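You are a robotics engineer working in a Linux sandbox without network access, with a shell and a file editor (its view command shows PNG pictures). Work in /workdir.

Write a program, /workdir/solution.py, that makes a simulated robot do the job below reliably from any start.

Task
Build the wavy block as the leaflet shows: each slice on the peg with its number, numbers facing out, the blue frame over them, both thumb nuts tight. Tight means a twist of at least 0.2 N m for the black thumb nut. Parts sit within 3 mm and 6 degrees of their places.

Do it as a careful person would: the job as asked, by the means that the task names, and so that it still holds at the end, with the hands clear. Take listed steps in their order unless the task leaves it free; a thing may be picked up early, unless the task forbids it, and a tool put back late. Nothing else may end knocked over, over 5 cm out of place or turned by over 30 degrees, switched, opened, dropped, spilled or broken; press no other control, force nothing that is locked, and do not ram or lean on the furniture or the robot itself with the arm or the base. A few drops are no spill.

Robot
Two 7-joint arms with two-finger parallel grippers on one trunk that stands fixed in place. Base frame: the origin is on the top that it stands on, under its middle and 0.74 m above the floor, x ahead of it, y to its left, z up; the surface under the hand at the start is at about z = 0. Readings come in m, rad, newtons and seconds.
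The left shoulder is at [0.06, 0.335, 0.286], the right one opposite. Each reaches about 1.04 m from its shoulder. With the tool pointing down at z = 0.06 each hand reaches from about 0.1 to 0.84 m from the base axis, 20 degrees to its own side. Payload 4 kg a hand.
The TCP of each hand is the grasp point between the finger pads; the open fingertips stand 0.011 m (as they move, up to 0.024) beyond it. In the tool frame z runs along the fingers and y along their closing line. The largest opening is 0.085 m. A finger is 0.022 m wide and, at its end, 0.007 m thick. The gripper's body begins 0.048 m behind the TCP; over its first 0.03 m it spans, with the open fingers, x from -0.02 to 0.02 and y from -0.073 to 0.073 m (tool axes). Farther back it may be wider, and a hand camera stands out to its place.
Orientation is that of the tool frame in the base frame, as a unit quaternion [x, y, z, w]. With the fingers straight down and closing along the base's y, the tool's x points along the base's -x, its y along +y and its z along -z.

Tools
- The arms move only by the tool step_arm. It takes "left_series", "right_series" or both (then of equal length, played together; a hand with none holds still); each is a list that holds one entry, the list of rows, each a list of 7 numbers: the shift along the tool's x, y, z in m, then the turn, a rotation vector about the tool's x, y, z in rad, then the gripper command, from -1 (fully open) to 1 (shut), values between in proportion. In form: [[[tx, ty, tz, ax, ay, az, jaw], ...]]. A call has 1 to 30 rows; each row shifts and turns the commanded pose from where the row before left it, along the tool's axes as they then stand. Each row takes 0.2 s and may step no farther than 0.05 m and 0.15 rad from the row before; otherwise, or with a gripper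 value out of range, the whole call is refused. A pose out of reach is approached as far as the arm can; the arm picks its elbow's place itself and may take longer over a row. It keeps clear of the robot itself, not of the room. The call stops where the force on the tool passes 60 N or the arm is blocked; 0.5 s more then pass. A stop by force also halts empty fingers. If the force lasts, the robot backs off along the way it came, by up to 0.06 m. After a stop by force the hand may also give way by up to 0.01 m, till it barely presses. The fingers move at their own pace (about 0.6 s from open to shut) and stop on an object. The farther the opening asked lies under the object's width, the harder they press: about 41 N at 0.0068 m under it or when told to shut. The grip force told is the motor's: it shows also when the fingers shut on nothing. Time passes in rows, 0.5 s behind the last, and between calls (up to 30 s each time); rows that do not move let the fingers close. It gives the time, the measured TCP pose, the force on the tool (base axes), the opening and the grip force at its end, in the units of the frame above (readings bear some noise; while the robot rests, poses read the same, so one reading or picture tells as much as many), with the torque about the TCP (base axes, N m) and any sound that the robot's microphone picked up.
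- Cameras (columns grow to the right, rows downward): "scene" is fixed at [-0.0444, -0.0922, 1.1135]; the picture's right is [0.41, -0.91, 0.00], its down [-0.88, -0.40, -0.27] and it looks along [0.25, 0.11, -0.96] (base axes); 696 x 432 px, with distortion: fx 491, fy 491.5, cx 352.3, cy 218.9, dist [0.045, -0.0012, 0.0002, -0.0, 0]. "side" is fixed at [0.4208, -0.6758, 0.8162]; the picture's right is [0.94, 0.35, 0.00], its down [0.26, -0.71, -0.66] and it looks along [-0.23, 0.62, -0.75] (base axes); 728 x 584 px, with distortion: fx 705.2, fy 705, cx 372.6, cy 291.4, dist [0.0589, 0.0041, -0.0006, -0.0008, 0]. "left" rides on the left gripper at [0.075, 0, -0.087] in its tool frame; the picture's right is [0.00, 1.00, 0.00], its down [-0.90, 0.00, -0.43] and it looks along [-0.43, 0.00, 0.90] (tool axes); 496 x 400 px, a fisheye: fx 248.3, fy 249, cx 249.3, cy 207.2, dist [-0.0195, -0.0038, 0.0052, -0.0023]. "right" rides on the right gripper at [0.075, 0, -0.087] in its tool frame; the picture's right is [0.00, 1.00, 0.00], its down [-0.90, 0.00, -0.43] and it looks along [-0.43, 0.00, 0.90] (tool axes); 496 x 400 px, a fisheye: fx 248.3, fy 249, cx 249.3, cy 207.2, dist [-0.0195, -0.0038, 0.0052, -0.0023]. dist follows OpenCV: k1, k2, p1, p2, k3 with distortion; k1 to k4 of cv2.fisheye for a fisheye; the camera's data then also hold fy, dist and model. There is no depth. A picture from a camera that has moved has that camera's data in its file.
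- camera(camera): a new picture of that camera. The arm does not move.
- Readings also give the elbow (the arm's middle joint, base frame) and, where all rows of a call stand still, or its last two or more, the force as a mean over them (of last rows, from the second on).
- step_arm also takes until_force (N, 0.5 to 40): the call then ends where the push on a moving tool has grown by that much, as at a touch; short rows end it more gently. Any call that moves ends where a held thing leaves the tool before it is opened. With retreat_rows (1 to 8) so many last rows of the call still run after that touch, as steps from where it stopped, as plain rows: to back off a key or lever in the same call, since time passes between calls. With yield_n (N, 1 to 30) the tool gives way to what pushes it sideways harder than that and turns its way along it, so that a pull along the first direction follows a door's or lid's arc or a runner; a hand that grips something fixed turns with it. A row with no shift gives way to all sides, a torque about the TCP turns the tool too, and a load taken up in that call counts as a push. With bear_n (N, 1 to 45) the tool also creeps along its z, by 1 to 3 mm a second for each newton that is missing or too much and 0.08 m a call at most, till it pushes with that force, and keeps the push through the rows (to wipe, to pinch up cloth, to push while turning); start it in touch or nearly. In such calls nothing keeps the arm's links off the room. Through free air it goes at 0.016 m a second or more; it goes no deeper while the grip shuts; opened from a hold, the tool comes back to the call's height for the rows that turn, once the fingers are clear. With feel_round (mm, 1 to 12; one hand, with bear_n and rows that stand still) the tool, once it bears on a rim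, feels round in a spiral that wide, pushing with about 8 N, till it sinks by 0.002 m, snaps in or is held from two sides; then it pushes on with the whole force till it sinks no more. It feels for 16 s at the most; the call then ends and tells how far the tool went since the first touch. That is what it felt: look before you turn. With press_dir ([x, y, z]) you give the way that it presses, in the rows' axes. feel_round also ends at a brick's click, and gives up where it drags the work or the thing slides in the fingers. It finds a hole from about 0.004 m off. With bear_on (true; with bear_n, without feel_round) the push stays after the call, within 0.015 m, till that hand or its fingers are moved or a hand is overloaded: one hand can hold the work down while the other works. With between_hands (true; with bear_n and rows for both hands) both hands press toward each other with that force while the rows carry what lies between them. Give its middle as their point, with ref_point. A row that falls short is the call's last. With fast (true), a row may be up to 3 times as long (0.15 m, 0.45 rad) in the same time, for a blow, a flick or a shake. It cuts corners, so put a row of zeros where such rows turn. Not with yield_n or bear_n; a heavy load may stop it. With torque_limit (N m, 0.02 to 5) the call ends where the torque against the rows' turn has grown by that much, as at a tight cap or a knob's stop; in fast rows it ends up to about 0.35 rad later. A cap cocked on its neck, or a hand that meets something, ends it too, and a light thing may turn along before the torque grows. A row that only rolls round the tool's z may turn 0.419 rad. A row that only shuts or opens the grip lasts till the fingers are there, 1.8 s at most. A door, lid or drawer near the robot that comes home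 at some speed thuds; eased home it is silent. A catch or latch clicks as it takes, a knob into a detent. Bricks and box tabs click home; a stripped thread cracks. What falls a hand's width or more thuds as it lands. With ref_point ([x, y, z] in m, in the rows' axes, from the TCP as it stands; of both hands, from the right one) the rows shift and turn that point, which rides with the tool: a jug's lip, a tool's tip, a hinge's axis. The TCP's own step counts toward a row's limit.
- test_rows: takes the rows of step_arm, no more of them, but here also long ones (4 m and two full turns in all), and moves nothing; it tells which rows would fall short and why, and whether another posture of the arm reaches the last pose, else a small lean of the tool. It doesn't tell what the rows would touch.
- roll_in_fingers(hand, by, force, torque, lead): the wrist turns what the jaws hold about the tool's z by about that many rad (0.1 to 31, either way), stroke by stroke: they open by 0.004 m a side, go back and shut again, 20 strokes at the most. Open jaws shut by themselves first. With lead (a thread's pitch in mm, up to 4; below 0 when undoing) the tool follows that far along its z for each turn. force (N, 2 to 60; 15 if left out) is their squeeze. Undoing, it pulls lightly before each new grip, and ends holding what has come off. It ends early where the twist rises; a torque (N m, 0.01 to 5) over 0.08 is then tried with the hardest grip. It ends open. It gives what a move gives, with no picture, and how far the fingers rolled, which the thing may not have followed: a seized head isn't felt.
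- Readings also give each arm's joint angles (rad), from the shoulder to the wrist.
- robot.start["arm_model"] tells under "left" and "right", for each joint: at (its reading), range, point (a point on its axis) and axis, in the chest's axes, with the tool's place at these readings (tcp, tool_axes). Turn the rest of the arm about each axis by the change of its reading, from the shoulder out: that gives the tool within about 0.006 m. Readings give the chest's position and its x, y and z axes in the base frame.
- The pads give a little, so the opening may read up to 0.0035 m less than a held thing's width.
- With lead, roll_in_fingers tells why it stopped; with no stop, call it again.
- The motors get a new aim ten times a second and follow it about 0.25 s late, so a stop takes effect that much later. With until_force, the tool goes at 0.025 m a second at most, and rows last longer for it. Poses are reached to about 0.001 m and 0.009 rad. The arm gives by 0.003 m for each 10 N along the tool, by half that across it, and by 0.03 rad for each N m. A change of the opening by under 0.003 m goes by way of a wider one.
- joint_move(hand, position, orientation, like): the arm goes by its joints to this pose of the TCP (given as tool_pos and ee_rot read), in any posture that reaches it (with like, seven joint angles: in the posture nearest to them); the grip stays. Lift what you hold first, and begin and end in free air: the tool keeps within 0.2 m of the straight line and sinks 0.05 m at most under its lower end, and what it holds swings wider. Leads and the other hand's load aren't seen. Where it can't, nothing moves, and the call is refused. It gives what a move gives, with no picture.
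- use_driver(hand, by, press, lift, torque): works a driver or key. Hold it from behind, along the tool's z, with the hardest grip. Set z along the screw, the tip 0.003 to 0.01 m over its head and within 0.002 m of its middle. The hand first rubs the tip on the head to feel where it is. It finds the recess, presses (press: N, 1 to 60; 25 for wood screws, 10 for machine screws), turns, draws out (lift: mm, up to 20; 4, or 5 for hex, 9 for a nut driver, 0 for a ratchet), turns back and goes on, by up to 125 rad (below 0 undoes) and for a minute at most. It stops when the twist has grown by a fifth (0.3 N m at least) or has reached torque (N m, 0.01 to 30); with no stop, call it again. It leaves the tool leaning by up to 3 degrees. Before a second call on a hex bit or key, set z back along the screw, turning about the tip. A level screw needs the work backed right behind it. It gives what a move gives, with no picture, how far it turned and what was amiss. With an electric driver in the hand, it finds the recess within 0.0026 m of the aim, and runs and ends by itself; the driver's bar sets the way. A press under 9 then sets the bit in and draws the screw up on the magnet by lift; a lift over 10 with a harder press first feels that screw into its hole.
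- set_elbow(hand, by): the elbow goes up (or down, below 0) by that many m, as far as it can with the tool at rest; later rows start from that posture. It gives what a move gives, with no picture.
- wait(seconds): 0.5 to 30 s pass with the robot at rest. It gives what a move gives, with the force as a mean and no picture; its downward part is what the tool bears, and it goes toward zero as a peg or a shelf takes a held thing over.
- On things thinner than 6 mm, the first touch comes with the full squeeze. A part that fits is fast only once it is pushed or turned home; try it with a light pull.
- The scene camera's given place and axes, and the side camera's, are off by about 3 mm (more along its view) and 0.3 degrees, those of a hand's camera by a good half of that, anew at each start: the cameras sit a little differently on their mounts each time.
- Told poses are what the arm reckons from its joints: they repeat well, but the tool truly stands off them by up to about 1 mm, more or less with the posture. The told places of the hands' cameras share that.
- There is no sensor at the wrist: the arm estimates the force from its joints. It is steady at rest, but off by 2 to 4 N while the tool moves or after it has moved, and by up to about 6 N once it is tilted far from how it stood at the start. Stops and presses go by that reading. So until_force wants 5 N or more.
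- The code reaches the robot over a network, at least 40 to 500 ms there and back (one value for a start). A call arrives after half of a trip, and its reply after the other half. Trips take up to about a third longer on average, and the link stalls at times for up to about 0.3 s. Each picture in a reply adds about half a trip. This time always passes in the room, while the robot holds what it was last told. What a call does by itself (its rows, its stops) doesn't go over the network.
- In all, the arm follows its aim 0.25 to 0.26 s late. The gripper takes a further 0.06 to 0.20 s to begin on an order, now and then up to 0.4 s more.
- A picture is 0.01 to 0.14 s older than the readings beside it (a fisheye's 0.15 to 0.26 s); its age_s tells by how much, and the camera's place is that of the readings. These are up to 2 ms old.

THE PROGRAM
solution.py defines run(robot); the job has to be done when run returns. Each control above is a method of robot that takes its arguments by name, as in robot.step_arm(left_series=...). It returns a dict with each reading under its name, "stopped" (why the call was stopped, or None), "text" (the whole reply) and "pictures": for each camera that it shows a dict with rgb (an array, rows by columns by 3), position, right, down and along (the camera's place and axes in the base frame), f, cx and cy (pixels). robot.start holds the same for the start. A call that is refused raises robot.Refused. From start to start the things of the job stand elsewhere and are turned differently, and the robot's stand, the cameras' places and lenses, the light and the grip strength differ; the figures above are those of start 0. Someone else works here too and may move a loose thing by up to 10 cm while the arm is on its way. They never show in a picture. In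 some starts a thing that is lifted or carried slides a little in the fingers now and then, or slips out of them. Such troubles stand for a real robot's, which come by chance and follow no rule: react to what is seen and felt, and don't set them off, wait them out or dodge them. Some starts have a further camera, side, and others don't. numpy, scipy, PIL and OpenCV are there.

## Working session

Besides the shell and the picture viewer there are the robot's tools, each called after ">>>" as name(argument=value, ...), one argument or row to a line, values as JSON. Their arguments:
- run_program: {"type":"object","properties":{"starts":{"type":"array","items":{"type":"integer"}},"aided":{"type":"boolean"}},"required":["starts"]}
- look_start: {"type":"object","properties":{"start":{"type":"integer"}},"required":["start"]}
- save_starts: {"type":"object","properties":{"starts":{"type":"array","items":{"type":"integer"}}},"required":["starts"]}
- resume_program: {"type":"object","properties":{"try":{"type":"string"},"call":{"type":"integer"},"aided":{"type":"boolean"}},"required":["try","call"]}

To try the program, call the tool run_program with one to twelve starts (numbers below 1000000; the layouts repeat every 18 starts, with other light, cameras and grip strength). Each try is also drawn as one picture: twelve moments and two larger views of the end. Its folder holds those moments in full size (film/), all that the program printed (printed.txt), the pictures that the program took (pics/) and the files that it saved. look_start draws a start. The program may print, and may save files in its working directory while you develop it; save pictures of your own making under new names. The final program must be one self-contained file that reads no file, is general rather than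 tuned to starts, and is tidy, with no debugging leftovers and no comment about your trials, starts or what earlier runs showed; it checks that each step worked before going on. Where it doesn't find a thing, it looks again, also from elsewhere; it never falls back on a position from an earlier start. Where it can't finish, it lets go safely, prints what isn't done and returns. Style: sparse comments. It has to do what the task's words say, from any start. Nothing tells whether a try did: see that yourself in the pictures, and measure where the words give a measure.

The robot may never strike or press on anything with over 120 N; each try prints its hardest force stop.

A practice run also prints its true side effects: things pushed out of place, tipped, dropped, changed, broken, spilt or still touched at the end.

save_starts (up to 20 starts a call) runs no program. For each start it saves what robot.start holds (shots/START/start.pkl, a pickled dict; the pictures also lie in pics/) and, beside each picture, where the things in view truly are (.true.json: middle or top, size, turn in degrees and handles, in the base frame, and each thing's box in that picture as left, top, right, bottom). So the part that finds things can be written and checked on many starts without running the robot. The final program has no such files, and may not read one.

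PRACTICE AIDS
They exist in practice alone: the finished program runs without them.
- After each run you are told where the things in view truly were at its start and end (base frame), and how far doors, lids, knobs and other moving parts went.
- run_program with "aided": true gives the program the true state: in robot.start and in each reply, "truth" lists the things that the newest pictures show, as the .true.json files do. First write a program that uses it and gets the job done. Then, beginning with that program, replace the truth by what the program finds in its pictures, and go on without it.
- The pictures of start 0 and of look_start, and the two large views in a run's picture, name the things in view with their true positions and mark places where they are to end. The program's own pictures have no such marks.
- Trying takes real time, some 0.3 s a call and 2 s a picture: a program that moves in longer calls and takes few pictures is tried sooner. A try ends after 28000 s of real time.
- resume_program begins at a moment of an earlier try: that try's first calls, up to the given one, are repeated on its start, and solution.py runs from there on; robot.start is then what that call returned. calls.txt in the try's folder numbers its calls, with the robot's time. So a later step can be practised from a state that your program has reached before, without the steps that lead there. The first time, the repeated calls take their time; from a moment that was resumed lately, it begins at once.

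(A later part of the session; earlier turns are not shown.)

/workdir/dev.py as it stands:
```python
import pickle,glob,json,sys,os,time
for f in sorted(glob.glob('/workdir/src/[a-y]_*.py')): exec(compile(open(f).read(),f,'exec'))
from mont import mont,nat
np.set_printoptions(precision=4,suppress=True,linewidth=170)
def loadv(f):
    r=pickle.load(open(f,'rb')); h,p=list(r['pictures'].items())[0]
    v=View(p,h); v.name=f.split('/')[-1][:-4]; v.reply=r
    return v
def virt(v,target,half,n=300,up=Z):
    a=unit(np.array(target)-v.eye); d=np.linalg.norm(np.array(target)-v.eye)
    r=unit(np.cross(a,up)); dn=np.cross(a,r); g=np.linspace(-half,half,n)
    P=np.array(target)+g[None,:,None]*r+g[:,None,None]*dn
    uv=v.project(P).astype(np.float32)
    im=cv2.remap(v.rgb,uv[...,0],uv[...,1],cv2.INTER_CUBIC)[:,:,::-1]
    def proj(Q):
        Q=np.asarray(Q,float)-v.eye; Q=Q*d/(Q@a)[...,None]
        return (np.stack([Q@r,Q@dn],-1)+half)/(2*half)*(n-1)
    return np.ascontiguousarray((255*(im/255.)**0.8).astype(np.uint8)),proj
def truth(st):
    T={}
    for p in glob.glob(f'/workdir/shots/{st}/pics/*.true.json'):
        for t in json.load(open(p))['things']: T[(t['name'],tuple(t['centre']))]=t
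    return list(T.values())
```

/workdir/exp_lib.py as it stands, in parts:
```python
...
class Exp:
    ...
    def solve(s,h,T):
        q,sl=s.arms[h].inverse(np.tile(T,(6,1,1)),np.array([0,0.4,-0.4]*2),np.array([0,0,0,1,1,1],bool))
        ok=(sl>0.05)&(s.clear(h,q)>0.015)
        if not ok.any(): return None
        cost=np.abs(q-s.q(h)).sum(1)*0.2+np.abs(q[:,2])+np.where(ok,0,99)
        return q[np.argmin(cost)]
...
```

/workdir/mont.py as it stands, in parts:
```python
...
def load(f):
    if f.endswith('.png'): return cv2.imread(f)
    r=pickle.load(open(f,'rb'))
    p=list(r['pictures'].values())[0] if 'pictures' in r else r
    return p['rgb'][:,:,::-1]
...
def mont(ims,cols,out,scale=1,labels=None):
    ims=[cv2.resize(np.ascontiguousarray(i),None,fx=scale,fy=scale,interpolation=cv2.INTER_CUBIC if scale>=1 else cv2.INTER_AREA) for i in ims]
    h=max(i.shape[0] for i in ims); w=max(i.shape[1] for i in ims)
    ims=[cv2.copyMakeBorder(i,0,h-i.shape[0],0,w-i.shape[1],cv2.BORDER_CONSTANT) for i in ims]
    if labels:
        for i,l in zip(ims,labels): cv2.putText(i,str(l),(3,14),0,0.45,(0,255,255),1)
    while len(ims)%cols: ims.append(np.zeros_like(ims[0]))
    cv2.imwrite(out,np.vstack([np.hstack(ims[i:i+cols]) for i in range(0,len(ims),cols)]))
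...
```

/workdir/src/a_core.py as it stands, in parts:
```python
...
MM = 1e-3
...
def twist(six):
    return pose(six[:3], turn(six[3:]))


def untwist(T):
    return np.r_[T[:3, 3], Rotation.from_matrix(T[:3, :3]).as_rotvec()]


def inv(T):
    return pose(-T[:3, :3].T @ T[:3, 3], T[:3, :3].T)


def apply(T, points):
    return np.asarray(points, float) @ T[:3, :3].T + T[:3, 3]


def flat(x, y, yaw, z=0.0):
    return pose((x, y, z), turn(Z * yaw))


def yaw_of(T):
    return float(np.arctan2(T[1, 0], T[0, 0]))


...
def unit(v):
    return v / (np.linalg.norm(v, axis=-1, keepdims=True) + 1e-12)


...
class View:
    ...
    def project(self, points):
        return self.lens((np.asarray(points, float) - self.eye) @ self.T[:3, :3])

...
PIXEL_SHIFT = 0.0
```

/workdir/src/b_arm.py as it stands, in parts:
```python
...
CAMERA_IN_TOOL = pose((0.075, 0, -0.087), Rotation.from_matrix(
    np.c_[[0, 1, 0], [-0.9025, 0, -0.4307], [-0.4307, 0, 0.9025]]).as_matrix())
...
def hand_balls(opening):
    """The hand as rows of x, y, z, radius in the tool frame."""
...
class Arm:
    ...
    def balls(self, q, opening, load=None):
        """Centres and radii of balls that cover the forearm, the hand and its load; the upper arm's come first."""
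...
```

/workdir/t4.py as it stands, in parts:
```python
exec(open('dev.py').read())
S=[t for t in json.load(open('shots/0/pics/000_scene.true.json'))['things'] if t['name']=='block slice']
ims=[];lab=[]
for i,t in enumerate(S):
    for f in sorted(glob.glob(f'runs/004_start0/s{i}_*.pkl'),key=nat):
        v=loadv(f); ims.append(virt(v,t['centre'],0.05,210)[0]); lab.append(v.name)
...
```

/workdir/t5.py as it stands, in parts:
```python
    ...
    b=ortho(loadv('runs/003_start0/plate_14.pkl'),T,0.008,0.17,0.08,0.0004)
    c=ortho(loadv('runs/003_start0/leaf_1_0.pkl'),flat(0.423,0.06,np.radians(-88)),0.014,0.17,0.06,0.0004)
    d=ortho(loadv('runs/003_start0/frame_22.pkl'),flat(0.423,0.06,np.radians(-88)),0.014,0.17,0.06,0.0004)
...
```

View /workdir/v/a.png

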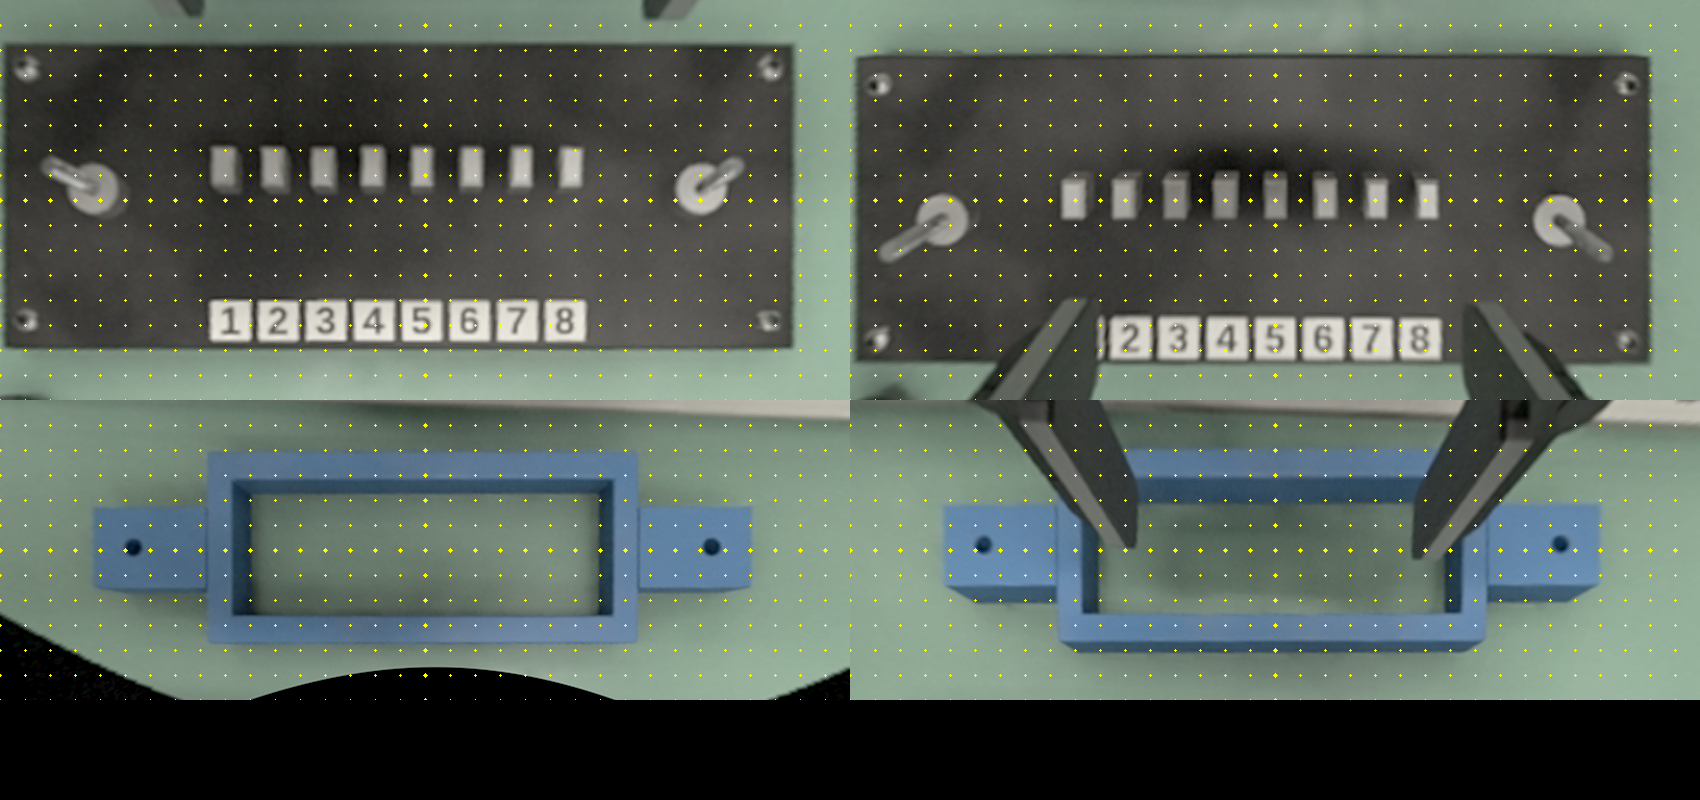

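```bash
cd /workdir; cat > src/c_shapes.py <<'EOF'
# ---------------------------------------------------------------- the parts, in mm in their own frames

class Shape:
    """Points along a part's edges, with the faces that meet there, and the boxes that make up its bulk."""

    def __init__(self):
        self.rows, self.boxes = [], []

    def curve(self, points, face_a, face_b, weight=1.0, polarity=0):
        points = np.asarray(points, float)
        count = len(points) - 1
        faces = [np.broadcast_to(unit(np.asarray(f, float)), (count, 3)) for f in (face_a, face_b)]
        self.rows.append(np.c_[(points[1:] + points[:-1]) / 2 * MM, unit(np.diff(points, axis=0)), *faces,
                               np.full(count, weight), np.full(count, polarity)])

    def line(self, a, b, face_a, face_b, count, **how):
        self.curve(np.linspace(a, b, count + 3)[1:-1], face_a, face_b, **how)

    def ring(self, centre, radius, face, outward=1, count=20, **how):
        angle = np.linspace(0, 2 * np.pi, count + 1)
        spokes = np.c_[np.cos(angle), np.sin(angle), 0 * angle]
        side = unit(spokes[1:] + spokes[:-1])
        self.curve(centre + radius / np.cos(np.pi / count) * spokes, face if face is not None else side,
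                   outward * side, **how)

    def outline(self, low, high, z, face, counts, outward=1, sides=range(4), **how):
        corners = [(low[0], low[1], z), (high[0], low[1], z), (high[0], high[1], z), (low[0], high[1], z)]
        for i in sides:
            side = outward * (-Y, X, Y, -X)[i]
            self.line(corners[i], corners[(i + 1) % 4], side if face is None else face, side, counts[i % 2], **how)

    def solid(self, low, high):
        self.boxes.append((np.array(low) * MM, np.array(high) * MM))

    def done(self):
        rows = np.concatenate(self.rows)
        self.points, self.along, self.face_a, self.face_b = (rows[:, i:i + 3] for i in (0, 3, 6, 9))
        self.weight, self.polarity = rows[:, 12], rows[:, 13]
        self.boxes = np.array(self.boxes)
        self.low, self.high = self.boxes[:, 0].min(0), self.boxes[:, 1].max(0)
        return self


def plate_shape(P):
    s = Shape()
    size = np.array([P['hx'], P['hy']])
    s.outline(-size, size, 0, Z, (40, 16), weight=0.7)
    s.outline(-size, size, -P['t'], None, (30, 12), weight=0.5)
    s.solid((*-size, -P['t']), (*size, 0))
    for i in range(8):
        x = (i - 3.5) * P['pitch']
        label = np.array([x, P['ly']]), np.array([P['lx'], P['lh']])
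        s.outline(label[0] - label[1], label[0] + label[1], P['lz'], Z, (4, 3), polarity=1, sides=(0, 2))
        s.outline(label[0] - label[1], label[0] + label[1], P['lz'], Z, (4, 3), polarity=1, sides=(1, 3), weight=0.5)
        peg = np.array([x, P['py']]), np.array([P['px'], P['ph']])
        s.outline(peg[0] - peg[1], peg[0] + peg[1], P['pz'], Z, (2, 4), weight=0.5)
        s.outline(peg[0] - peg[1] - P['pc'], peg[0] + peg[1] + P['pc'], 0, None, (2, 4), weight=0.3)
        s.solid((*(peg[0] - peg[1]), 0), (*(peg[0] + peg[1]), P['pz']))
    for x in (-P['sx'], P['sx']):
        s.ring((x, P['sy'], P['cz']), P['cr'], Z)
        s.ring((x, P['sy'], 0), P['cr'], None, weight=0.3)
        s.solid((x - 3, -3, 0), (x + 3, 3, 38))
    return s.done()


def frame_shape(P):
    s = Shape()
    outer, inner, top = np.array([P['ox'], P['oy']]), np.array([P['ix'], P['iy']]), P['h']
    for z, face in ((top, Z), (0, -Z)):
        s.outline(-outer, outer, z, face, (30, 0), sides=(0, 2))
        s.outline(-inner, inner, z, face, (26, 10), outward=-1)
    for k in (-1, 1):
        for j in (-1, 1):
            for z, ear, face in ((top, P['eh'], Z), (0, 0, -Z)):
                s.line((k * outer[0], j * P['ey'], z), (k * outer[0], j * outer[1], z), face, k * X, 4)
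                s.line((k * outer[0], j * P['ey'], ear), (k * P['ex'], j * P['ey'], ear), face, j * Y, 8)
        for z, face in ((P['eh'], Z), (0, -Z)):
            s.line((k * P['ex'], -P['ey'], z), (k * P['ex'], P['ey'], z), face, k * X, 8)
        s.ring((k * P['sx'], 0, P['eh']), P['r'], Z, outward=-1, count=12, polarity=-1)
        for a, b in (((-outer[0], k * inner[1], 0), (outer[0], k * outer[1], top)),
                     ((k * inner[0], -outer[1], 0), (k * outer[0], outer[1], top)),
                     ((k * outer[0], -P['ey'], 0), (k * P['ex'], P['ey'], P['eh']))):
            s.solid(np.minimum(a, b), np.maximum(a, b))
    return s.done()


def slice_shape(P, front, back):
    s = Shape()
    w, l = P['w'], P['l']
    t = np.linspace(-1, 1, 8)
    tops = {j: np.polyval(np.polyfit([-1, 0, 1], h, 2), t) for j, h in ((-1, front), (1, back))}
    rise = (tops[1] - tops[-1]) / (2 * l)
    for j in (-1, 1):
        slope = np.diff(tops[j]) / np.diff(t * w)
        s.curve(np.c_[t * w, np.full(8, j * l), tops[j]], np.c_[-slope, -rise[1:], np.ones(7)], j * Y)
        for k, e in ((-1, 0), (1, -1)):
            s.line((k * w, j * l, P['fz']), (k * w, j * l, tops[j][e]), k * X, j * Y, 12)
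            for z, face in ((P['fz'], Z), (0, -Z)):
                s.line((k * P['fw'], j * l, z), (k * P['fw'], j * P['fl'], z), face, k * X, 2)
            s.line((k * P['fw'], j * P['fl'], 0), (k * P['fw'], j * P['fl'], P['fz']), k * X, j * Y, 2)
        for z, face in ((P['fz'], Z), (0, -Z)):
            s.line((-P['fw'], j * P['fl'], z), (P['fw'], j * P['fl'], z), face, j * Y, 5)
    for k, e, inner in ((-1, 0, 1), (1, -1, -2)):
        slope = np.mean([(tops[j][e] - tops[j][inner]) / ((t[e] - t[inner]) * w) for j in (-1, 1)])
        s.line((k * w, -l, tops[-1][e]), (k * w, l, tops[1][e]), (-slope, -rise[e], 1), k * X, 14)
        s.line((k * w, -l, 0), (k * w, l, 0), -Z, k * X, 16)
    s.solid((-P['fw'], -P['fl'], 0), (P['fw'], P['fl'], P['fz']))
    for a, b in ((0, 2), (2, 5), (5, 7)):
        s.solid((t[a] * w, -l, 0), (t[b] * w, l, min(tops[-1][a:b + 1].min(), tops[1][a:b + 1].min())))
    return s.done()
EOF
cat > src/d_fit.py <<'EOF'
# ---------------------------------------------------------------- fitting a part's edges to pictures

def behind_boxes(eye, points, boxes, grow):
    """Whether the sight line from the eye to each point passes through one of the boxes."""
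    way = (points - eye)[:, None, None]
    hits = (np.stack([boxes[:, 0] - grow, boxes[:, 1] + grow], 1) - eye) / np.where(np.abs(way) < 1e-9, 1e-9, way)
    enter, leave = hits.min(2).max(-1), hits.max(2).min(-1)
    return ((enter < leave) & (leave > 0) & (enter < 1)).any(1)


def behind_balls(eye, points, balls):
    way = points - eye
    length = np.linalg.norm(way, axis=1, keepdims=True)
    to_ball = balls[:, :3] - eye
    along = np.clip((way / length) @ to_ball.T, 0, length)
    ahead = (way / length) @ to_ball.T
    return ((to_ball ** 2).sum(1) - 2 * along * ahead + along ** 2 < balls[:, 3] ** 2).any(1)


class Picture(View):
    def __init__(self, picture, hand=None, tool=None, balls=None):
        super().__init__(picture, hand, tool)
        self.balls = np.zeros((0, 4)) if balls is None else balls[
            np.linalg.norm(balls[:, :3] - self.eye, axis=1) > balls[:, 3] + 0.002]
        rgb = cv2.GaussianBlur(self.rgb.astype(np.float32), (0, 0), 0.6)
        grey = rgb.mean(2)
        tint = 2.0 * (rgb - grey[..., None]) / (grey[..., None] + 25) * 60
        self.tones = np.dstack([np.sqrt(grey + 10) * 16, tint]).astype(np.float32)

    def shows(self, points, others=()):
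        uv = self.project(points)
        ahead = unit(points - self.eye) @ self.T[:3, 2]
        seen = (uv > 4).all(1) & (uv < [self.width - 5, self.height - 5]).all(1) & (ahead > 0.56)
        seen &= ~behind_balls(self.eye, points, self.balls)
        for shape, T in others:
            back = inv(T)
            seen &= ~behind_boxes(apply(back, self.eye), apply(back, points), shape.boxes, 0.001)
        return seen

    def edges(self, shape, T, reach, others=(), keep=None):
        """Looks across each visible edge point of the shape for the nearest strong step in the picture."""
        eye = apply(inv(T), self.eye)
        sight = unit(eye - shape.points)
        a, b = (sight * shape.face_a).sum(1), (sight * shape.face_b).sum(1)
        seen = (np.maximum(a, b) > 0.08) & ~behind_boxes(eye, shape.points, shape.boxes, -0.0004)
        seen &= self.shows(apply(T, shape.points), others)
        index = np.flatnonzero(seen if keep is None else seen & keep)
        points = shape.points[index]
        if not len(index):
            return Edges(self, index, points, *np.zeros((2, 0, 2)), *np.zeros((3, 0)))
        uv = self.project(apply(T, points))
        along = unit(self.project(apply(T, points + 1e-4 * shape.along[index])) - uv)
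        normal = np.c_[along[:, 1], -along[:, 0]]
        steps = np.arange(-reach - 1.5, reach + 1.6, 0.5)
        profile = 0
        for side in (-1.0, 0.0, 1.0):
            at = (uv[:, None] + steps[:, None] * normal[:, None] + side * along[:, None]).astype(np.float32)
            profile = profile + cv2.remap(self.tones, at[..., 0], at[..., 1], cv2.INTER_CUBIC,
                                          borderMode=cv2.BORDER_REPLICATE) / 3
        slope, steps = (profile[:, 3:] - profile[:, :-3]) / 1.5, (steps[3:] + steps[:-3]) / 2
        strength = np.linalg.norm(slope, axis=2)
        strength[slope[..., 0] * shape.polarity[index, None] < 0] = 0
        middle = strength[:, 1:-1]
        peaks = (middle >= strength[:, :-2]) & (middle > strength[:, 2:])
        liking = peaks * np.sqrt(np.minimum(middle, 40)) * np.exp(-0.5 * (steps[1:-1] / (0.7 * reach)) ** 2)
        best, row = liking.argmax(1), np.arange(len(index))
        before, at, after = (strength[row, best + i] for i in range(3))
        offset = steps[best + 1] + 0.25 * (before - after) / np.minimum(before - 2 * at + after, -1e-6)
        found = np.clip((at - 2.0) / 6, 0, 1) * (liking[row, best] > 0)
        offset = np.where(found > 0, offset, 0)
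        return Edges(self, index, points, normal, uv + offset[:, None] * normal, found, shape.weight[index], offset)


class Edges:
    def __init__(self, picture, index, points, normal, pixels, found, weight, offset):
        self.picture, self.index, self.points, self.normal, self.pixels = picture, index, points, normal, pixels
        self.found, self.weight, self.offset = found, weight, offset

    def miss(self, T):
        return ((self.picture.project(apply(T, self.points)) - self.pixels) * self.normal).sum(1)


def descend(residuals, weights, prior, spread, rounds=3):
    """Robust Gauss-Newton steps from zero; prior(x) gives plain residuals in units of their deviation."""
    x = np.zeros(len(spread[1]))
    for _ in range(rounds):
        r, p = residuals(x), prior(x)
        J = np.array([(residuals(x + d) - r) / d.sum() for d in np.diag(spread[1])]).T
        K = np.array([(prior(x + d) - p) / d.sum() for d in np.diag(spread[1])]).T
        w = weights / (1 + (r / spread[0]) ** 2) ** 2
        x = x - np.linalg.solve((J.T * w) @ J + K.T @ K + 1e-6 * np.eye(len(x)), (J.T * w) @ r + K.T @ p)
    return x
EOF
cat >> dev.py <<'EOF'
def loadp(f,width=None):
    r=pickle.load(open(f,'rb')); h,p=list(r['pictures'].items())[0]
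    tool=View(p).T@inv(CAMERA_IN_TOOL)
    b=hand_balls(r.get(h+'_gripper_width',0.085) if width is None else width); b[:,:3]=apply(tool,b[:,:3]); b[:,3]+=0.001
    v=Picture(p,h,tool,b); v.name=f.split('/')[-1][:-4]; v.reply=r
    return v
def overlay(v,items,target=None,half=0.05,n=400,reach=2,up=Z):
    if target is not None: im,proj=virt(v,target,half,n,up)
    else:
        S=n/v.width; im=cv2.resize((255*(v.rgb[:,:,::-1]/255.)**0.7).astype(np.uint8),None,fx=S,fy=S,interpolation=cv2.INTER_CUBIC); proj=lambda Q:(v.project(Q)+.5)*S-.5
    for shape,T in items:
        e=v.edges(shape,T,reach,[o for o in items if o[1] is not T])
        if not len(e.index): continue
        for u,f,o in zip(proj(apply(T,e.points)),e.found,e.offset):
            cv2.circle(im,tuple(np.int32(np.round(u))),1,(0,255,0) if f>0.3 and abs(o)<0.7 else (0,0,255),-1)
    return im
EOF
cat > ba1.py <<'EOF'
exec(open('dev.py').read())
PP=dict(hx=155.,hy=60.,t=8.,pitch=19.,ly=-49.,lx=8.,lh=8.,lz=0.3,py=8.,px=4.,ph=7.,pz=8.,pc=0.8,sx=115.,sy=0.,cz=8.,cr=9.5)
FP=dict(ox=86.,oy=38.,ix=76.,iy=28.,h=14.,eh=13.,ey=16.,ex=130.,sx=115.,r=3.5)
V=[loadp(f) for f in sorted(glob.glob('runs/003_start0/[pfn]*.pkl')+glob.glob('runs/002_start0/p*.pkl')+glob.glob('runs/003_start0/leaf_?_0.pkl'),key=nat)]
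st=dict(Tp=flat(0.2905,0.0605,np.radians(-90.3),0.008),Tf=flat(0.423,0.06,np.radians(-88)),he=np.eye(4),dv=np.zeros((len(V),6)),shift=np.zeros(2))
keys=[('p',k) for k in PP]+[('f',k) for k in FP]
base=[v.centre.copy() for v in V]
def setup(x,free):
    P=dict(PP);F=dict(FP)
    for (a,k),d in zip(keys,x[20:]): (P if a=='p' else F)[k]+=d*1000*free
    he=st['he']@twist(x[12:18])
    return P,F,st['Tp']@twist(x[:6]),st['Tf']@twist(x[6:12]),he
for it,(reach,free) in enumerate([(6,0),(5,0),(4,0.3),(4,1),(3,1),(3,1),(2,1),(2,1),(1.5,1),(1.5,1)]):
    sp,sf=plate_shape(PP),frame_shape(FP)
    for v,d in zip(V,st['dv']): v.T=twist(np.r_[d[:3],0,0,0])@v.told@st['he']@twist(np.r_[0,0,0,d[3:]])
    E=[(v.edges(sp,st['Tp'],reach),v.edges(sf,st['Tf'],reach,[(sp,st['Tp'])])) for v in V]
    def res(x):
        P,F,Tp,Tf,he=setup(x,free); sp,sf=plate_shape(P),frame_shape(F); out=[]
        for v,d,(a,b) in zip(V,st['dv'],E):
            v.T=twist(np.r_[d[:3],0,0,0])@v.told@he@twist(np.r_[0,0,0,d[3:]]); a.points=sp.points[a.index]; b.points=sf.points[b.index]
            out+=[a.miss(Tp),b.miss(Tf)]
        return np.concatenate(out)
    w=np.concatenate([e.found*e.weight for p in E for e in p]); n=20+len(keys)
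    x=descend(res,w,lambda x:x/0.003,(reach*0.35,np.full(n,1e-5)),2)
    r=res(x); PP,FP,st['Tp'],st['Tf'],st['he']=setup(x,free)
    if it>=3:
      for i,(v,(a,b)) in enumerate(zip(V,E)):
        def rv(y):
            d=st['dv'][i]+y; v.T=twist(np.r_[d[:3],0,0,0])@v.told@st['he']@twist(np.r_[0,0,0,d[3:]]); return np.r_[a.miss(st['Tp']),b.miss(st['Tf'])]
        st['dv'][i]+=descend(rv,np.r_[a.found*a.weight,b.found*b.weight],lambda y:(st['dv'][i]+y)/np.array([.0003]*3+[.0007]*3),(reach*0.35,np.full(6,1e-5)),2)
    print(it,np.median(np.abs(r[w>0.2])),untwist(st['he'])*1000)
print({k:round(float(v),2) for k,v in PP.items()});print({k:round(float(v),2) for k,v in FP.items()})
print(untwist(st['Tp']),untwist(st['Tf'])); print(st['dv'].std(0)*1000)
pickle.dump((PP,FP,st),open('ba1.pkl','wb'))
sp,sf=plate_shape(PP),frame_shape(FP)
sel=[v for v in V if v.name in('plate_2','plate_11','frame_21','leaf_1_0')][-4:]
mont([overlay(v,[(sp,st['Tp']),(sf,st['Tf'])],n=900)[150:650] for v in sel],2,'v/a.png')
EOF
time python3 ba1.py
```

```text
0 0.8754973014314897 [-0.5034 -0.8953  0.3532  3.6345 -0.824   0.9719]
1 0.589427903048124 [-0.7088 -1.3081  0.4671  3.4873 -0.5614  1.1326]
2 0.3574947590714329 [-0.8996 -1.6848  0.6763  2.0526  0.0074  0.6829]
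3 0.3500530133997591 [-0.9704 -1.7594  0.7251  1.7485  0.2878  0.4868]
4 0.1748700285711492 [-0.9377 -1.7529  0.7252  1.7723  0.1218  0.3837]
5 0.1703298373431161 [-0.9077 -1.718   0.708   1.8785 -0.0108  0.2863]
6 0.16492477420959253 [-0.8777 -1.7186  0.7131  1.9003 -0.1409  0.2387]
7 0.16617328708059087 [-0.8686 -1.695   0.6975  1.9567 -0.182   0.195 ]
8 0.16324089806439962 [-0.8528 -1.6914  0.6892  1.9602 -0.2495  0.167 ]
9 0.164182777522257 [-0.8473 -1.6768  0.6812  2.0038 -0.2695  0.1452]
{'hx': 155.06, 'hy': 59.99, 't': 8.72, 'pitch': 18.62, 'ly': -48.93, 'lx': 7.97, 'lh': 8.05, 'lz': 1.34, 'py': 8.16, 'px': 4.27, 'ph': 7.25, 'pz': 8.9, 'pc': -0.89, 'sx': 114.14, 'sy': 0.1, 'cz': 8.27, 'cr': 9.36}
{'ox': 85.35, 'oy': 37.89, 'ix': 75.45, 'iy': 26.96, 'h': 12.06, 'eh': 12.39, 'ey': 16.05, 'ex': 130.12, 'sx': 114.17, 'r': 3.08}
[ 0.2897  0.06    0.0106  0.     -0.0015 -1.5711] [ 0.4229  0.0599  0.0012  0.0044 -0.0051 -1.5358]
[0.257  0.2577 0.2705 0.3362 0.3436 0.2642]
real	0m16.523s
user	0m18.348s
sys	0m0.299s
```

View /workdir/v/a.png

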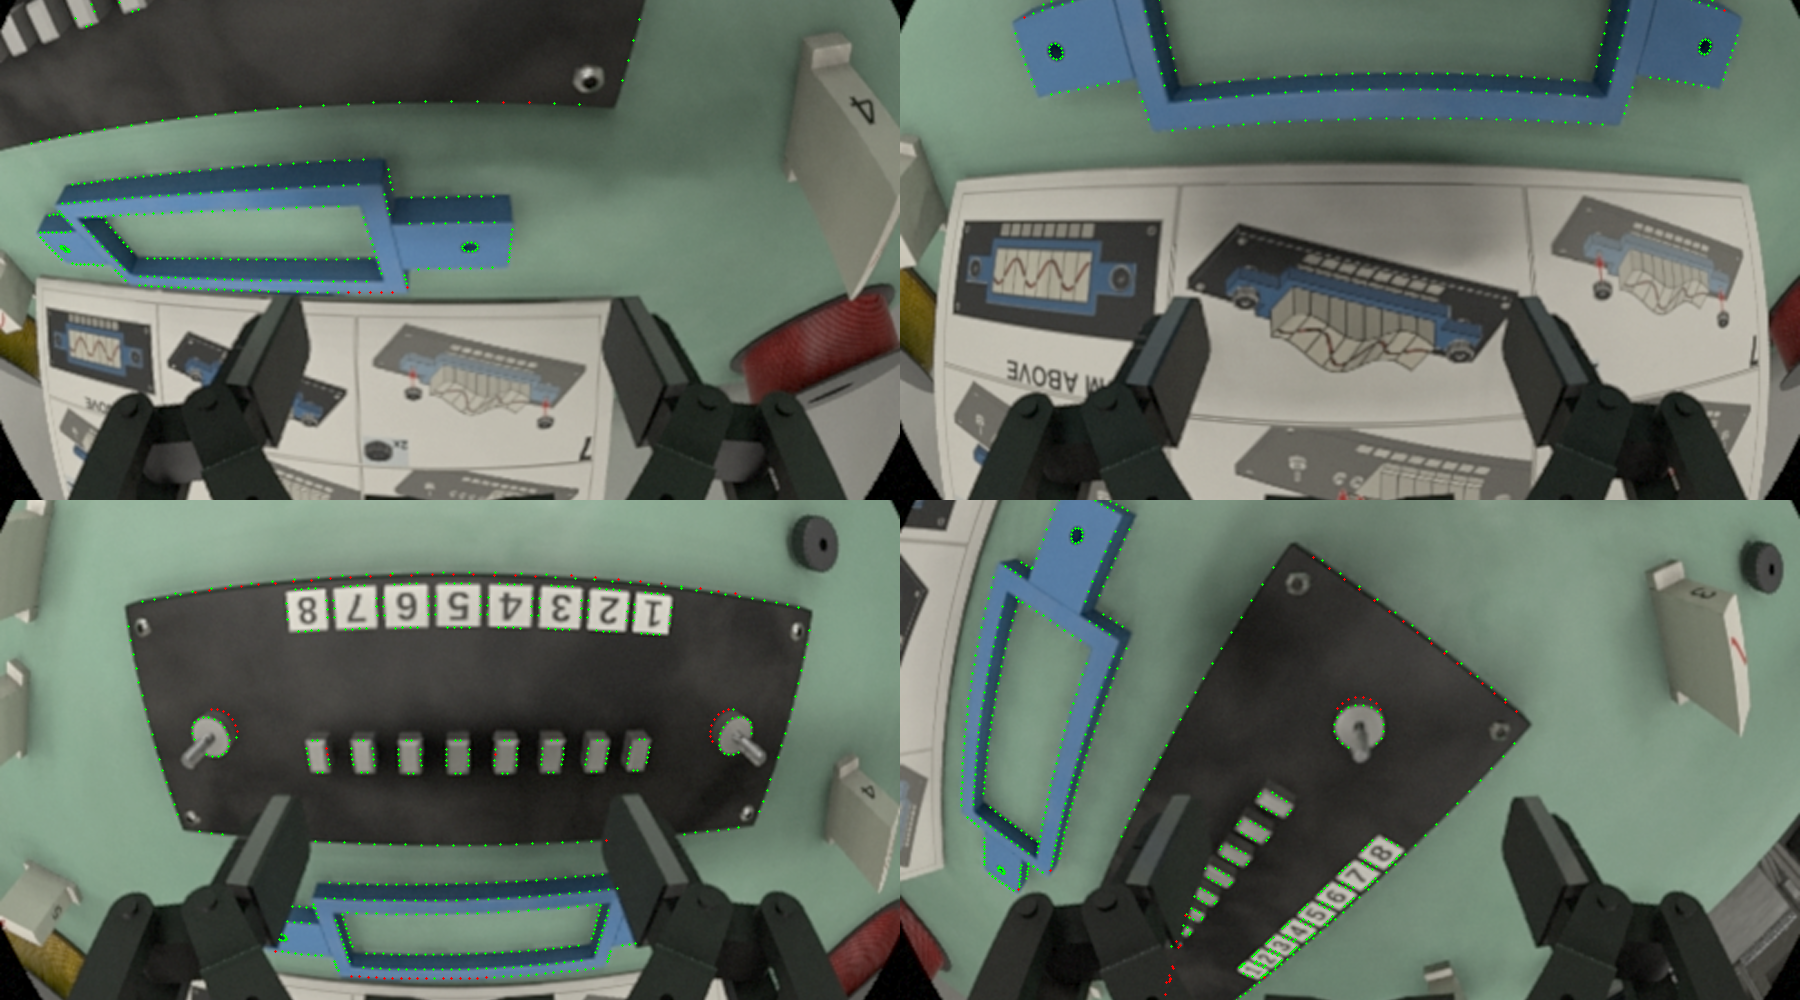

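```bash
cd /workdir; python3 - <<'EOF'
s=open('src/d_fit.py').read()
s=s.replace('''        rgb = cv2.GaussianBlur(self.rgb.astype(np.float32), (0, 0), 0.6)
        grey = rgb.mean(2)
        tint = 2.0 * (rgb - grey[..., None]) / (grey[..., None] + 25) * 60
        self.tones = np.dstack([np.sqrt(grey + 10) * 16, tint]).astype(np.float32)
''','''        self.light = cv2.GaussianBlur((self.rgb.astype(np.float32) / 255) ** GAMMA, (0, 0), 0.6)
''')
s=s.replace('''cv2.remap(self.tones,''','''cv2.remap(self.light,''')
s=s.replace('''        slope, steps = (profile[:, 3:] - profile[:, :-3]) / 1.5, (steps[3:] + steps[:-3]) / 2
        strength = np.linalg.norm(slope, axis=2)
        strength[slope[..., 0] * shape.polarity[index, None] < 0] = 0
''','''        slope, steps = (profile[:, 3:] - profile[:, :-3]) / 1.5, (steps[3:] + steps[:-3]) / 2
        level = (profile[:, 3:] + profile[:, :-3]) / 2 + 0.1 ** GAMMA
        grey = slope.mean(2)
        tint = slope - level * (grey / level.mean(2))[..., None]
        strength = np.sqrt(grey ** 2 + 4 * (tint ** 2).sum(2))
        strength[grey * shape.polarity[index, None] < 0] = 0
        gain = 180 / GAMMA * np.maximum(level.mean(2), 1e-3) ** (0.5 / GAMMA - 1)
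''')
s=s.replace('np.sqrt(np.minimum(middle, 40))','np.sqrt(np.minimum(middle * gain[:, 1:-1], 40))')
s=s.replace('np.clip((at - 2.0) / 6, 0, 1)','np.clip((at * gain[row, best + 1] - 2.0) / 6, 0, 1)').replace('-1e-6)\n        found','-1e-9)\n        found')
s=s.replace('def behind_boxes','GAMMA = 1.0\n\n\ndef behind_boxes',1)
open('src/d_fit.py','w').write(s)
s=open('ba1.py').read()
s=s.replace("exec(open('dev.py').read())","exec(open('dev.py').read())\nGAMMA=float(sys.argv[1]); PIXEL_SHIFT=float(sys.argv[2])").replace("    print(it,","    if it==9: print(it,np.sqrt(np.mean(np.minimum(r[w>0.2]**2,0.5))),").replace("t=8.","t=10.").replace("0.008)","0.011)").replace("pitch=19.","pitch=18.6").replace("sx=115.","sx=114.2").replace("iy=28.","iy=27.")
open('ba1.py','w').write(s)
EOF
for a in "1 0" "2.2 0" "1.5 0" "1.5 0.5" "1 0.5" "2.2 0.5"; do echo == $a; python3 ba1.py $a; done
```

```text
== 1 0
9 0.2921078201300156 0.15322527725743149 [-0.8919 -1.6399  0.6729  2.1859 -0.1057  0.1061]
{'hx': 155.02, 'hy': 59.93, 't': 10.16, 'pitch': 18.62, 'ly': -49.06, 'lx': 7.76, 'lh': 7.82, 'lz': 0.89, 'py': 8.02, 'px': 4.04, 'ph': 7.07, 'pz': 8.5, 'pc': -0.28, 'sx': 114.15, 'sy': -0.03, 'cz': 7.91, 'cr': 9.16}
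{'ox': 85.29, 'oy': 37.82, 'ix': 75.51, 'iy': 27.01, 'h': 12.4, 'eh': 12.7, 'ey': 16.0, 'ex': 130.1, 'sx': 114.14, 'r': 3.27}
[ 0.2898  0.06    0.011  -0.0017  0.0004 -1.571 ] [ 0.4229  0.0599  0.001   0.0043 -0.0049 -1.5356]
[0.2665 0.2507 0.2706 0.3403 0.3477 0.2662]
== 2.2 0
9 0.29536837520587905 0.14696458578803961 [-0.8785 -1.5419  0.714   2.7216 -0.1554  0.1027]
{'hx': 155.21, 'hy': 60.11, 't': 10.6, 'pitch': 18.61, 'ly': -49.04, 'lx': 7.44, 'lh': 7.51, 'lz': 0.84, 'py': 7.98, 'px': 3.52, 'ph': 6.61, 'pz': 8.42, 'pc': 0.09, 'sx': 114.14, 'sy': -0.0, 'cz': 7.75, 'cr': 8.87}
{'ox': 85.1, 'oy': 37.73, 'ix': 75.65, 'iy': 27.22, 'h': 13.19, 'eh': 13.44, 'ey': 15.9, 'ex': 130.03, 'sx': 114.13, 'r': 3.61}
[ 0.2898  0.06    0.0111 -0.0004 -0.0008 -1.571 ] [ 0.4229  0.0599  0.0003  0.0023 -0.003  -1.5357]
[0.2683 0.267  0.2697 0.3504 0.3481 0.2735]
== 1.5 0
9 0.2889562428170061 0.1450591639735467 [-0.8991 -1.5866  0.6871  2.4773 -0.0777  0.0971]
{'hx': 155.08, 'hy': 59.98, 't': 10.66, 'pitch': 18.62, 'ly': -49.08, 'lx': 7.61, 'lh': 7.66, 'lz': 0.79, 'py': 7.98, 'px': 3.83, 'ph': 6.9, 'pz': 8.32, 'pc': -0.13, 'sx': 114.14, 'sy': -0.04, 'cz': 7.78, 'cr': 9.02}
{'ox': 85.2, 'oy': 37.77, 'ix': 75.57, 'iy': 27.1, 'h': 12.76, 'eh': 13.04, 'ey': 15.95, 'ex': 130.05, 'sx': 114.13, 'r': 3.44}
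[ 0.2898  0.06    0.0111 -0.0015  0.0003 -1.571 ] [ 0.4229  0.0599  0.0007  0.0036 -0.0043 -1.5357]
[0.2694 0.2612 0.2721 0.3451 0.3512 0.276 ]
== 1.5 0.5
9 0.2894496324574759 0.1458679489731759 [-0.9508 -1.6838  0.713   4.2079 -1.9642  0.0837]
{'hx': 155.09, 'hy': 59.99, 't': 10.63, 'pitch': 18.62, 'ly': -49.07, 'lx': 7.61, 'lh': 7.66, 'lz': 0.78, 'py': 7.99, 'px': 3.83, 'ph': 6.9, 'pz': 8.3, 'pc': -0.11, 'sx': 114.15, 'sy': -0.03, 'cz': 7.77, 'cr': 9.02}
{'ox': 85.2, 'oy': 37.75, 'ix': 75.58, 'iy': 27.08, 'h': 12.77, 'eh': 13.06, 'ey': 15.95, 'ex': 130.04, 'sx': 114.12, 'r': 3.44}
[ 0.2898  0.06    0.0111 -0.0014  0.0001 -1.5709] [ 0.4229  0.0599  0.0007  0.0041 -0.0047 -1.5356]
[0.2677 0.2628 0.2725 0.3429 0.355  0.2761]
== 1 0.5
9 0.29278725742558515 0.15382178718393547 [-0.9421 -1.7308  0.6933  3.9352 -1.9952  0.1009]
{'hx': 155.04, 'hy': 59.94, 't': 10.1, 'pitch': 18.62, 'ly': -49.05, 'lx': 7.77, 'lh': 7.82, 'lz': 0.89, 'py': 8.04, 'px': 4.04, 'ph': 7.07, 'pz': 8.48, 'pc': -0.26, 'sx': 114.15, 'sy': -0.01, 'cz': 7.91, 'cr': 9.16}
{'ox': 85.28, 'oy': 37.8, 'ix': 75.52, 'iy': 26.99, 'h': 12.4, 'eh': 12.71, 'ey': 16.0, 'ex': 130.09, 'sx': 114.13, 'r': 3.27}
[ 0.2898  0.06    0.011  -0.0016  0.0001 -1.571 ] [ 0.4229  0.0599  0.001   0.0048 -0.0053 -1.5356]
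[0.2649 0.2518 0.2709 0.3391 0.3498 0.2642]
== 2.2 0.5
9 0.2958257432785413 0.1481408044691969 [-0.9334 -1.6435  0.7442  4.4496 -2.0286  0.0851]
{'hx': 155.21, 'hy': 60.11, 't': 10.6, 'pitch': 18.62, 'ly': -49.05, 'lx': 7.45, 'lh': 7.51, 'lz': 0.82, 'py': 7.99, 'px': 3.51, 'ph': 6.6, 'pz': 8.39, 'pc': 0.11, 'sx': 114.14, 'sy': 0.0, 'cz': 7.74, 'cr': 8.87}
{'ox': 85.1, 'oy': 37.71, 'ix': 75.66, 'iy': 27.21, 'h': 13.19, 'eh': 13.46, 'ey': 15.89, 'ex': 130.01, 'sx': 114.12, 'r': 3.61}
[ 0.2898  0.06    0.0111 -0.0003 -0.0009 -1.5709] [ 0.4229  0.0599  0.0003  0.0027 -0.0033 -1.5356]
[0.2658 0.2658 0.2707 0.3477 0.3523 0.2784]
```

```bash
cd /workdir; sed -i 's/^GAMMA = 1.0/GAMMA = 2.2/' src/d_fit.py; python3 ba1.py 2.2 0 >/dev/null; cat > ba2.py <<'EOF'
exec(open('dev.py').read())
S=[t for t in json.load(open('shots/0/pics/000_scene.true.json'))['things'] if t['name']=='block slice']
SP=dict(w=9.,l=26.,fw=8.,fl=34.,fz=7.)
H=np.array([[[51,46,41],[48,44,41]],[[41,40,43],[41,41,44]],[[43,47,54],[44,51,57]],[[54,60,64],[57,64,68]],[[64,66,64],[68,70,68]],[[64,60,54],[68,63,56]],[[54,50,48],[56,51,48]],[[48,50,53],[48,48,50]]],float)
if os.path.exists('ba2.pkl'): SP,H,_,_=pickle.load(open('ba2.pkl','rb'))
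V=[[loadp(f) for f in sorted(glob.glob(f'runs/004_start0/s{i}_*.pkl'),key=nat)] for i in range(8)]
Ts=[flat(*t['centre'][:2],np.radians(t['yaw'])) for t in S]
he={'left':pickle.load(open('ba1.pkl','rb'))[2]['he'],'right':np.eye(4)}
for vs in V:
    for v in vs: v.d=np.zeros(6)
def place(v,H_=None,d=None):
    d=v.d if d is None else d
    v.T=twist(np.r_[d[:3],0,0,0])@v.told@(H_ or he)[v.hand]@twist(np.r_[0,0,0,d[3:]])
keys=list(SP)
for it,reach in enumerate([6,5,4,4,3,3,2.5,2,2,1.5,1.5]):
    E=[]
    for i in range(8):
        sh=slice_shape(SP,*H[i])
        for v in V[i]: place(v)
        E.append([v.edges(sh,Ts[i],reach) for v in V[i]])
    def setup(x):
        P={k:SP[k]+x[j]*1000*(it>1) for j,k in enumerate(keys)}
        return P,H+x[5:53].reshape(8,2,3)*1000,[T@flat(*x[53+3*i:56+3*i]) for i,T in enumerate(Ts)],{'left':he['left']@twist(x[77:83]*0.1),'right':he['right']@twist(x[83:89])}
    cache={}
    def res(x):
        P,H2,T2,h2=setup(x); out=[]
        for i in range(8):
            key=(tuple(P.values()),H2[i].tobytes())
            if key not in cache: cache[key]=slice_shape(P,*H2[i])
            for v,e in zip(V[i],E[i]):
                place(v,h2); e.points=cache[key].points[e.index]; out.append(e.miss(T2[i]))
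        return np.concatenate(out)
    w=np.concatenate([e.found*e.weight for es in E for e in es])
    x=descend(res,w,lambda x:x/0.003,(reach*0.35,np.full(89,1e-5)),2); r=res(x)
    SP,H,Ts,he=setup(x)
    if it>3:
      for i in range(8):
        for v,e in zip(V[i],E[i]):
            def rv(y): place(v,None,v.d+y); return e.miss(Ts[i])
            v.d=v.d+descend(rv,e.found*e.weight,lambda y:(v.d+y)/np.array([.0003]*3+[.0005]*3),(reach*0.35,np.full(6,1e-5)),2); place(v)
    print(it,np.median(np.abs(r[w>0.2])))
print({k:round(float(v),2) for k,v in SP.items()}); print(H.reshape(8,6).round(1)); print({k:untwist(v)*1000 for k,v in he.items()})
for T,t in zip(Ts,S): print((T[:2,3]-t['centre'][:2])*1000,np.degrees(yaw_of(T))-t['yaw'])
pickle.dump((SP,H,Ts,[[v.T for v in vs] for vs in V]),open('ba2.pkl','wb'))
ims=[];lab=[]
for i in range(8):
    for v in V[i][:4]: ims.append(overlay(v,[(slice_shape(SP,*H[i]),Ts[i])],S[i]['centre'],0.05,235)); lab.append(v.name)
mont(ims,8,'v/a.png',1,lab)
EOF
time python3 ba2.py | tail -20
```

```text
9 0.16714090177171023
10 0.167408407055598
{'w': 8.91, 'l': 26.07, 'fw': 8.98, 'fl': 34.26, 'fz': 7.54}
[[50.2 45.5 41.6 47.  43.1 40.7]
 [41.6 40.4 41.9 41.4 41.7 44.9]
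 [42.2 46.6 51.9 45.  50.3 56.9]
 [52.6 58.  62.1 58.1 64.3 68.6]
 [62.1 63.6 62.5 68.4 69.6 68. ]
 [62.3 59.2 55.1 67.9 63.6 58.1]
 [54.9 51.2 49.4 57.8 52.6 48.9]
 [49.3 50.  53.6 48.5 47.6 49.7]]
{'left': array([-0.9192, -1.2433, -1.2057,  3.1581,  0.6393,  0.024 ]), 'right': array([-0.2364,  0.0624,  1.1455, -1.9619,  0.3932,  3.3187])}
[ 0.9334 -0.1299] -0.43608061491704575
[-0.8632 -0.5517] -0.2680946035207512
[ 1.6748 -0.1655] -0.22245504974446817
[-0.7726 -0.1843] 0.015520884245944444
[ 0.8144 -0.9758] 0.16398840699281436
[ 1.2177 -0.8558] -0.2518037719334103
[-0.8898 -0.2588] -0.45620955417393816
[-0.1699  0.3389] -0.24683004881278947
real	0m12.272s
user	0m14.573s
sys	0m0.148s
```

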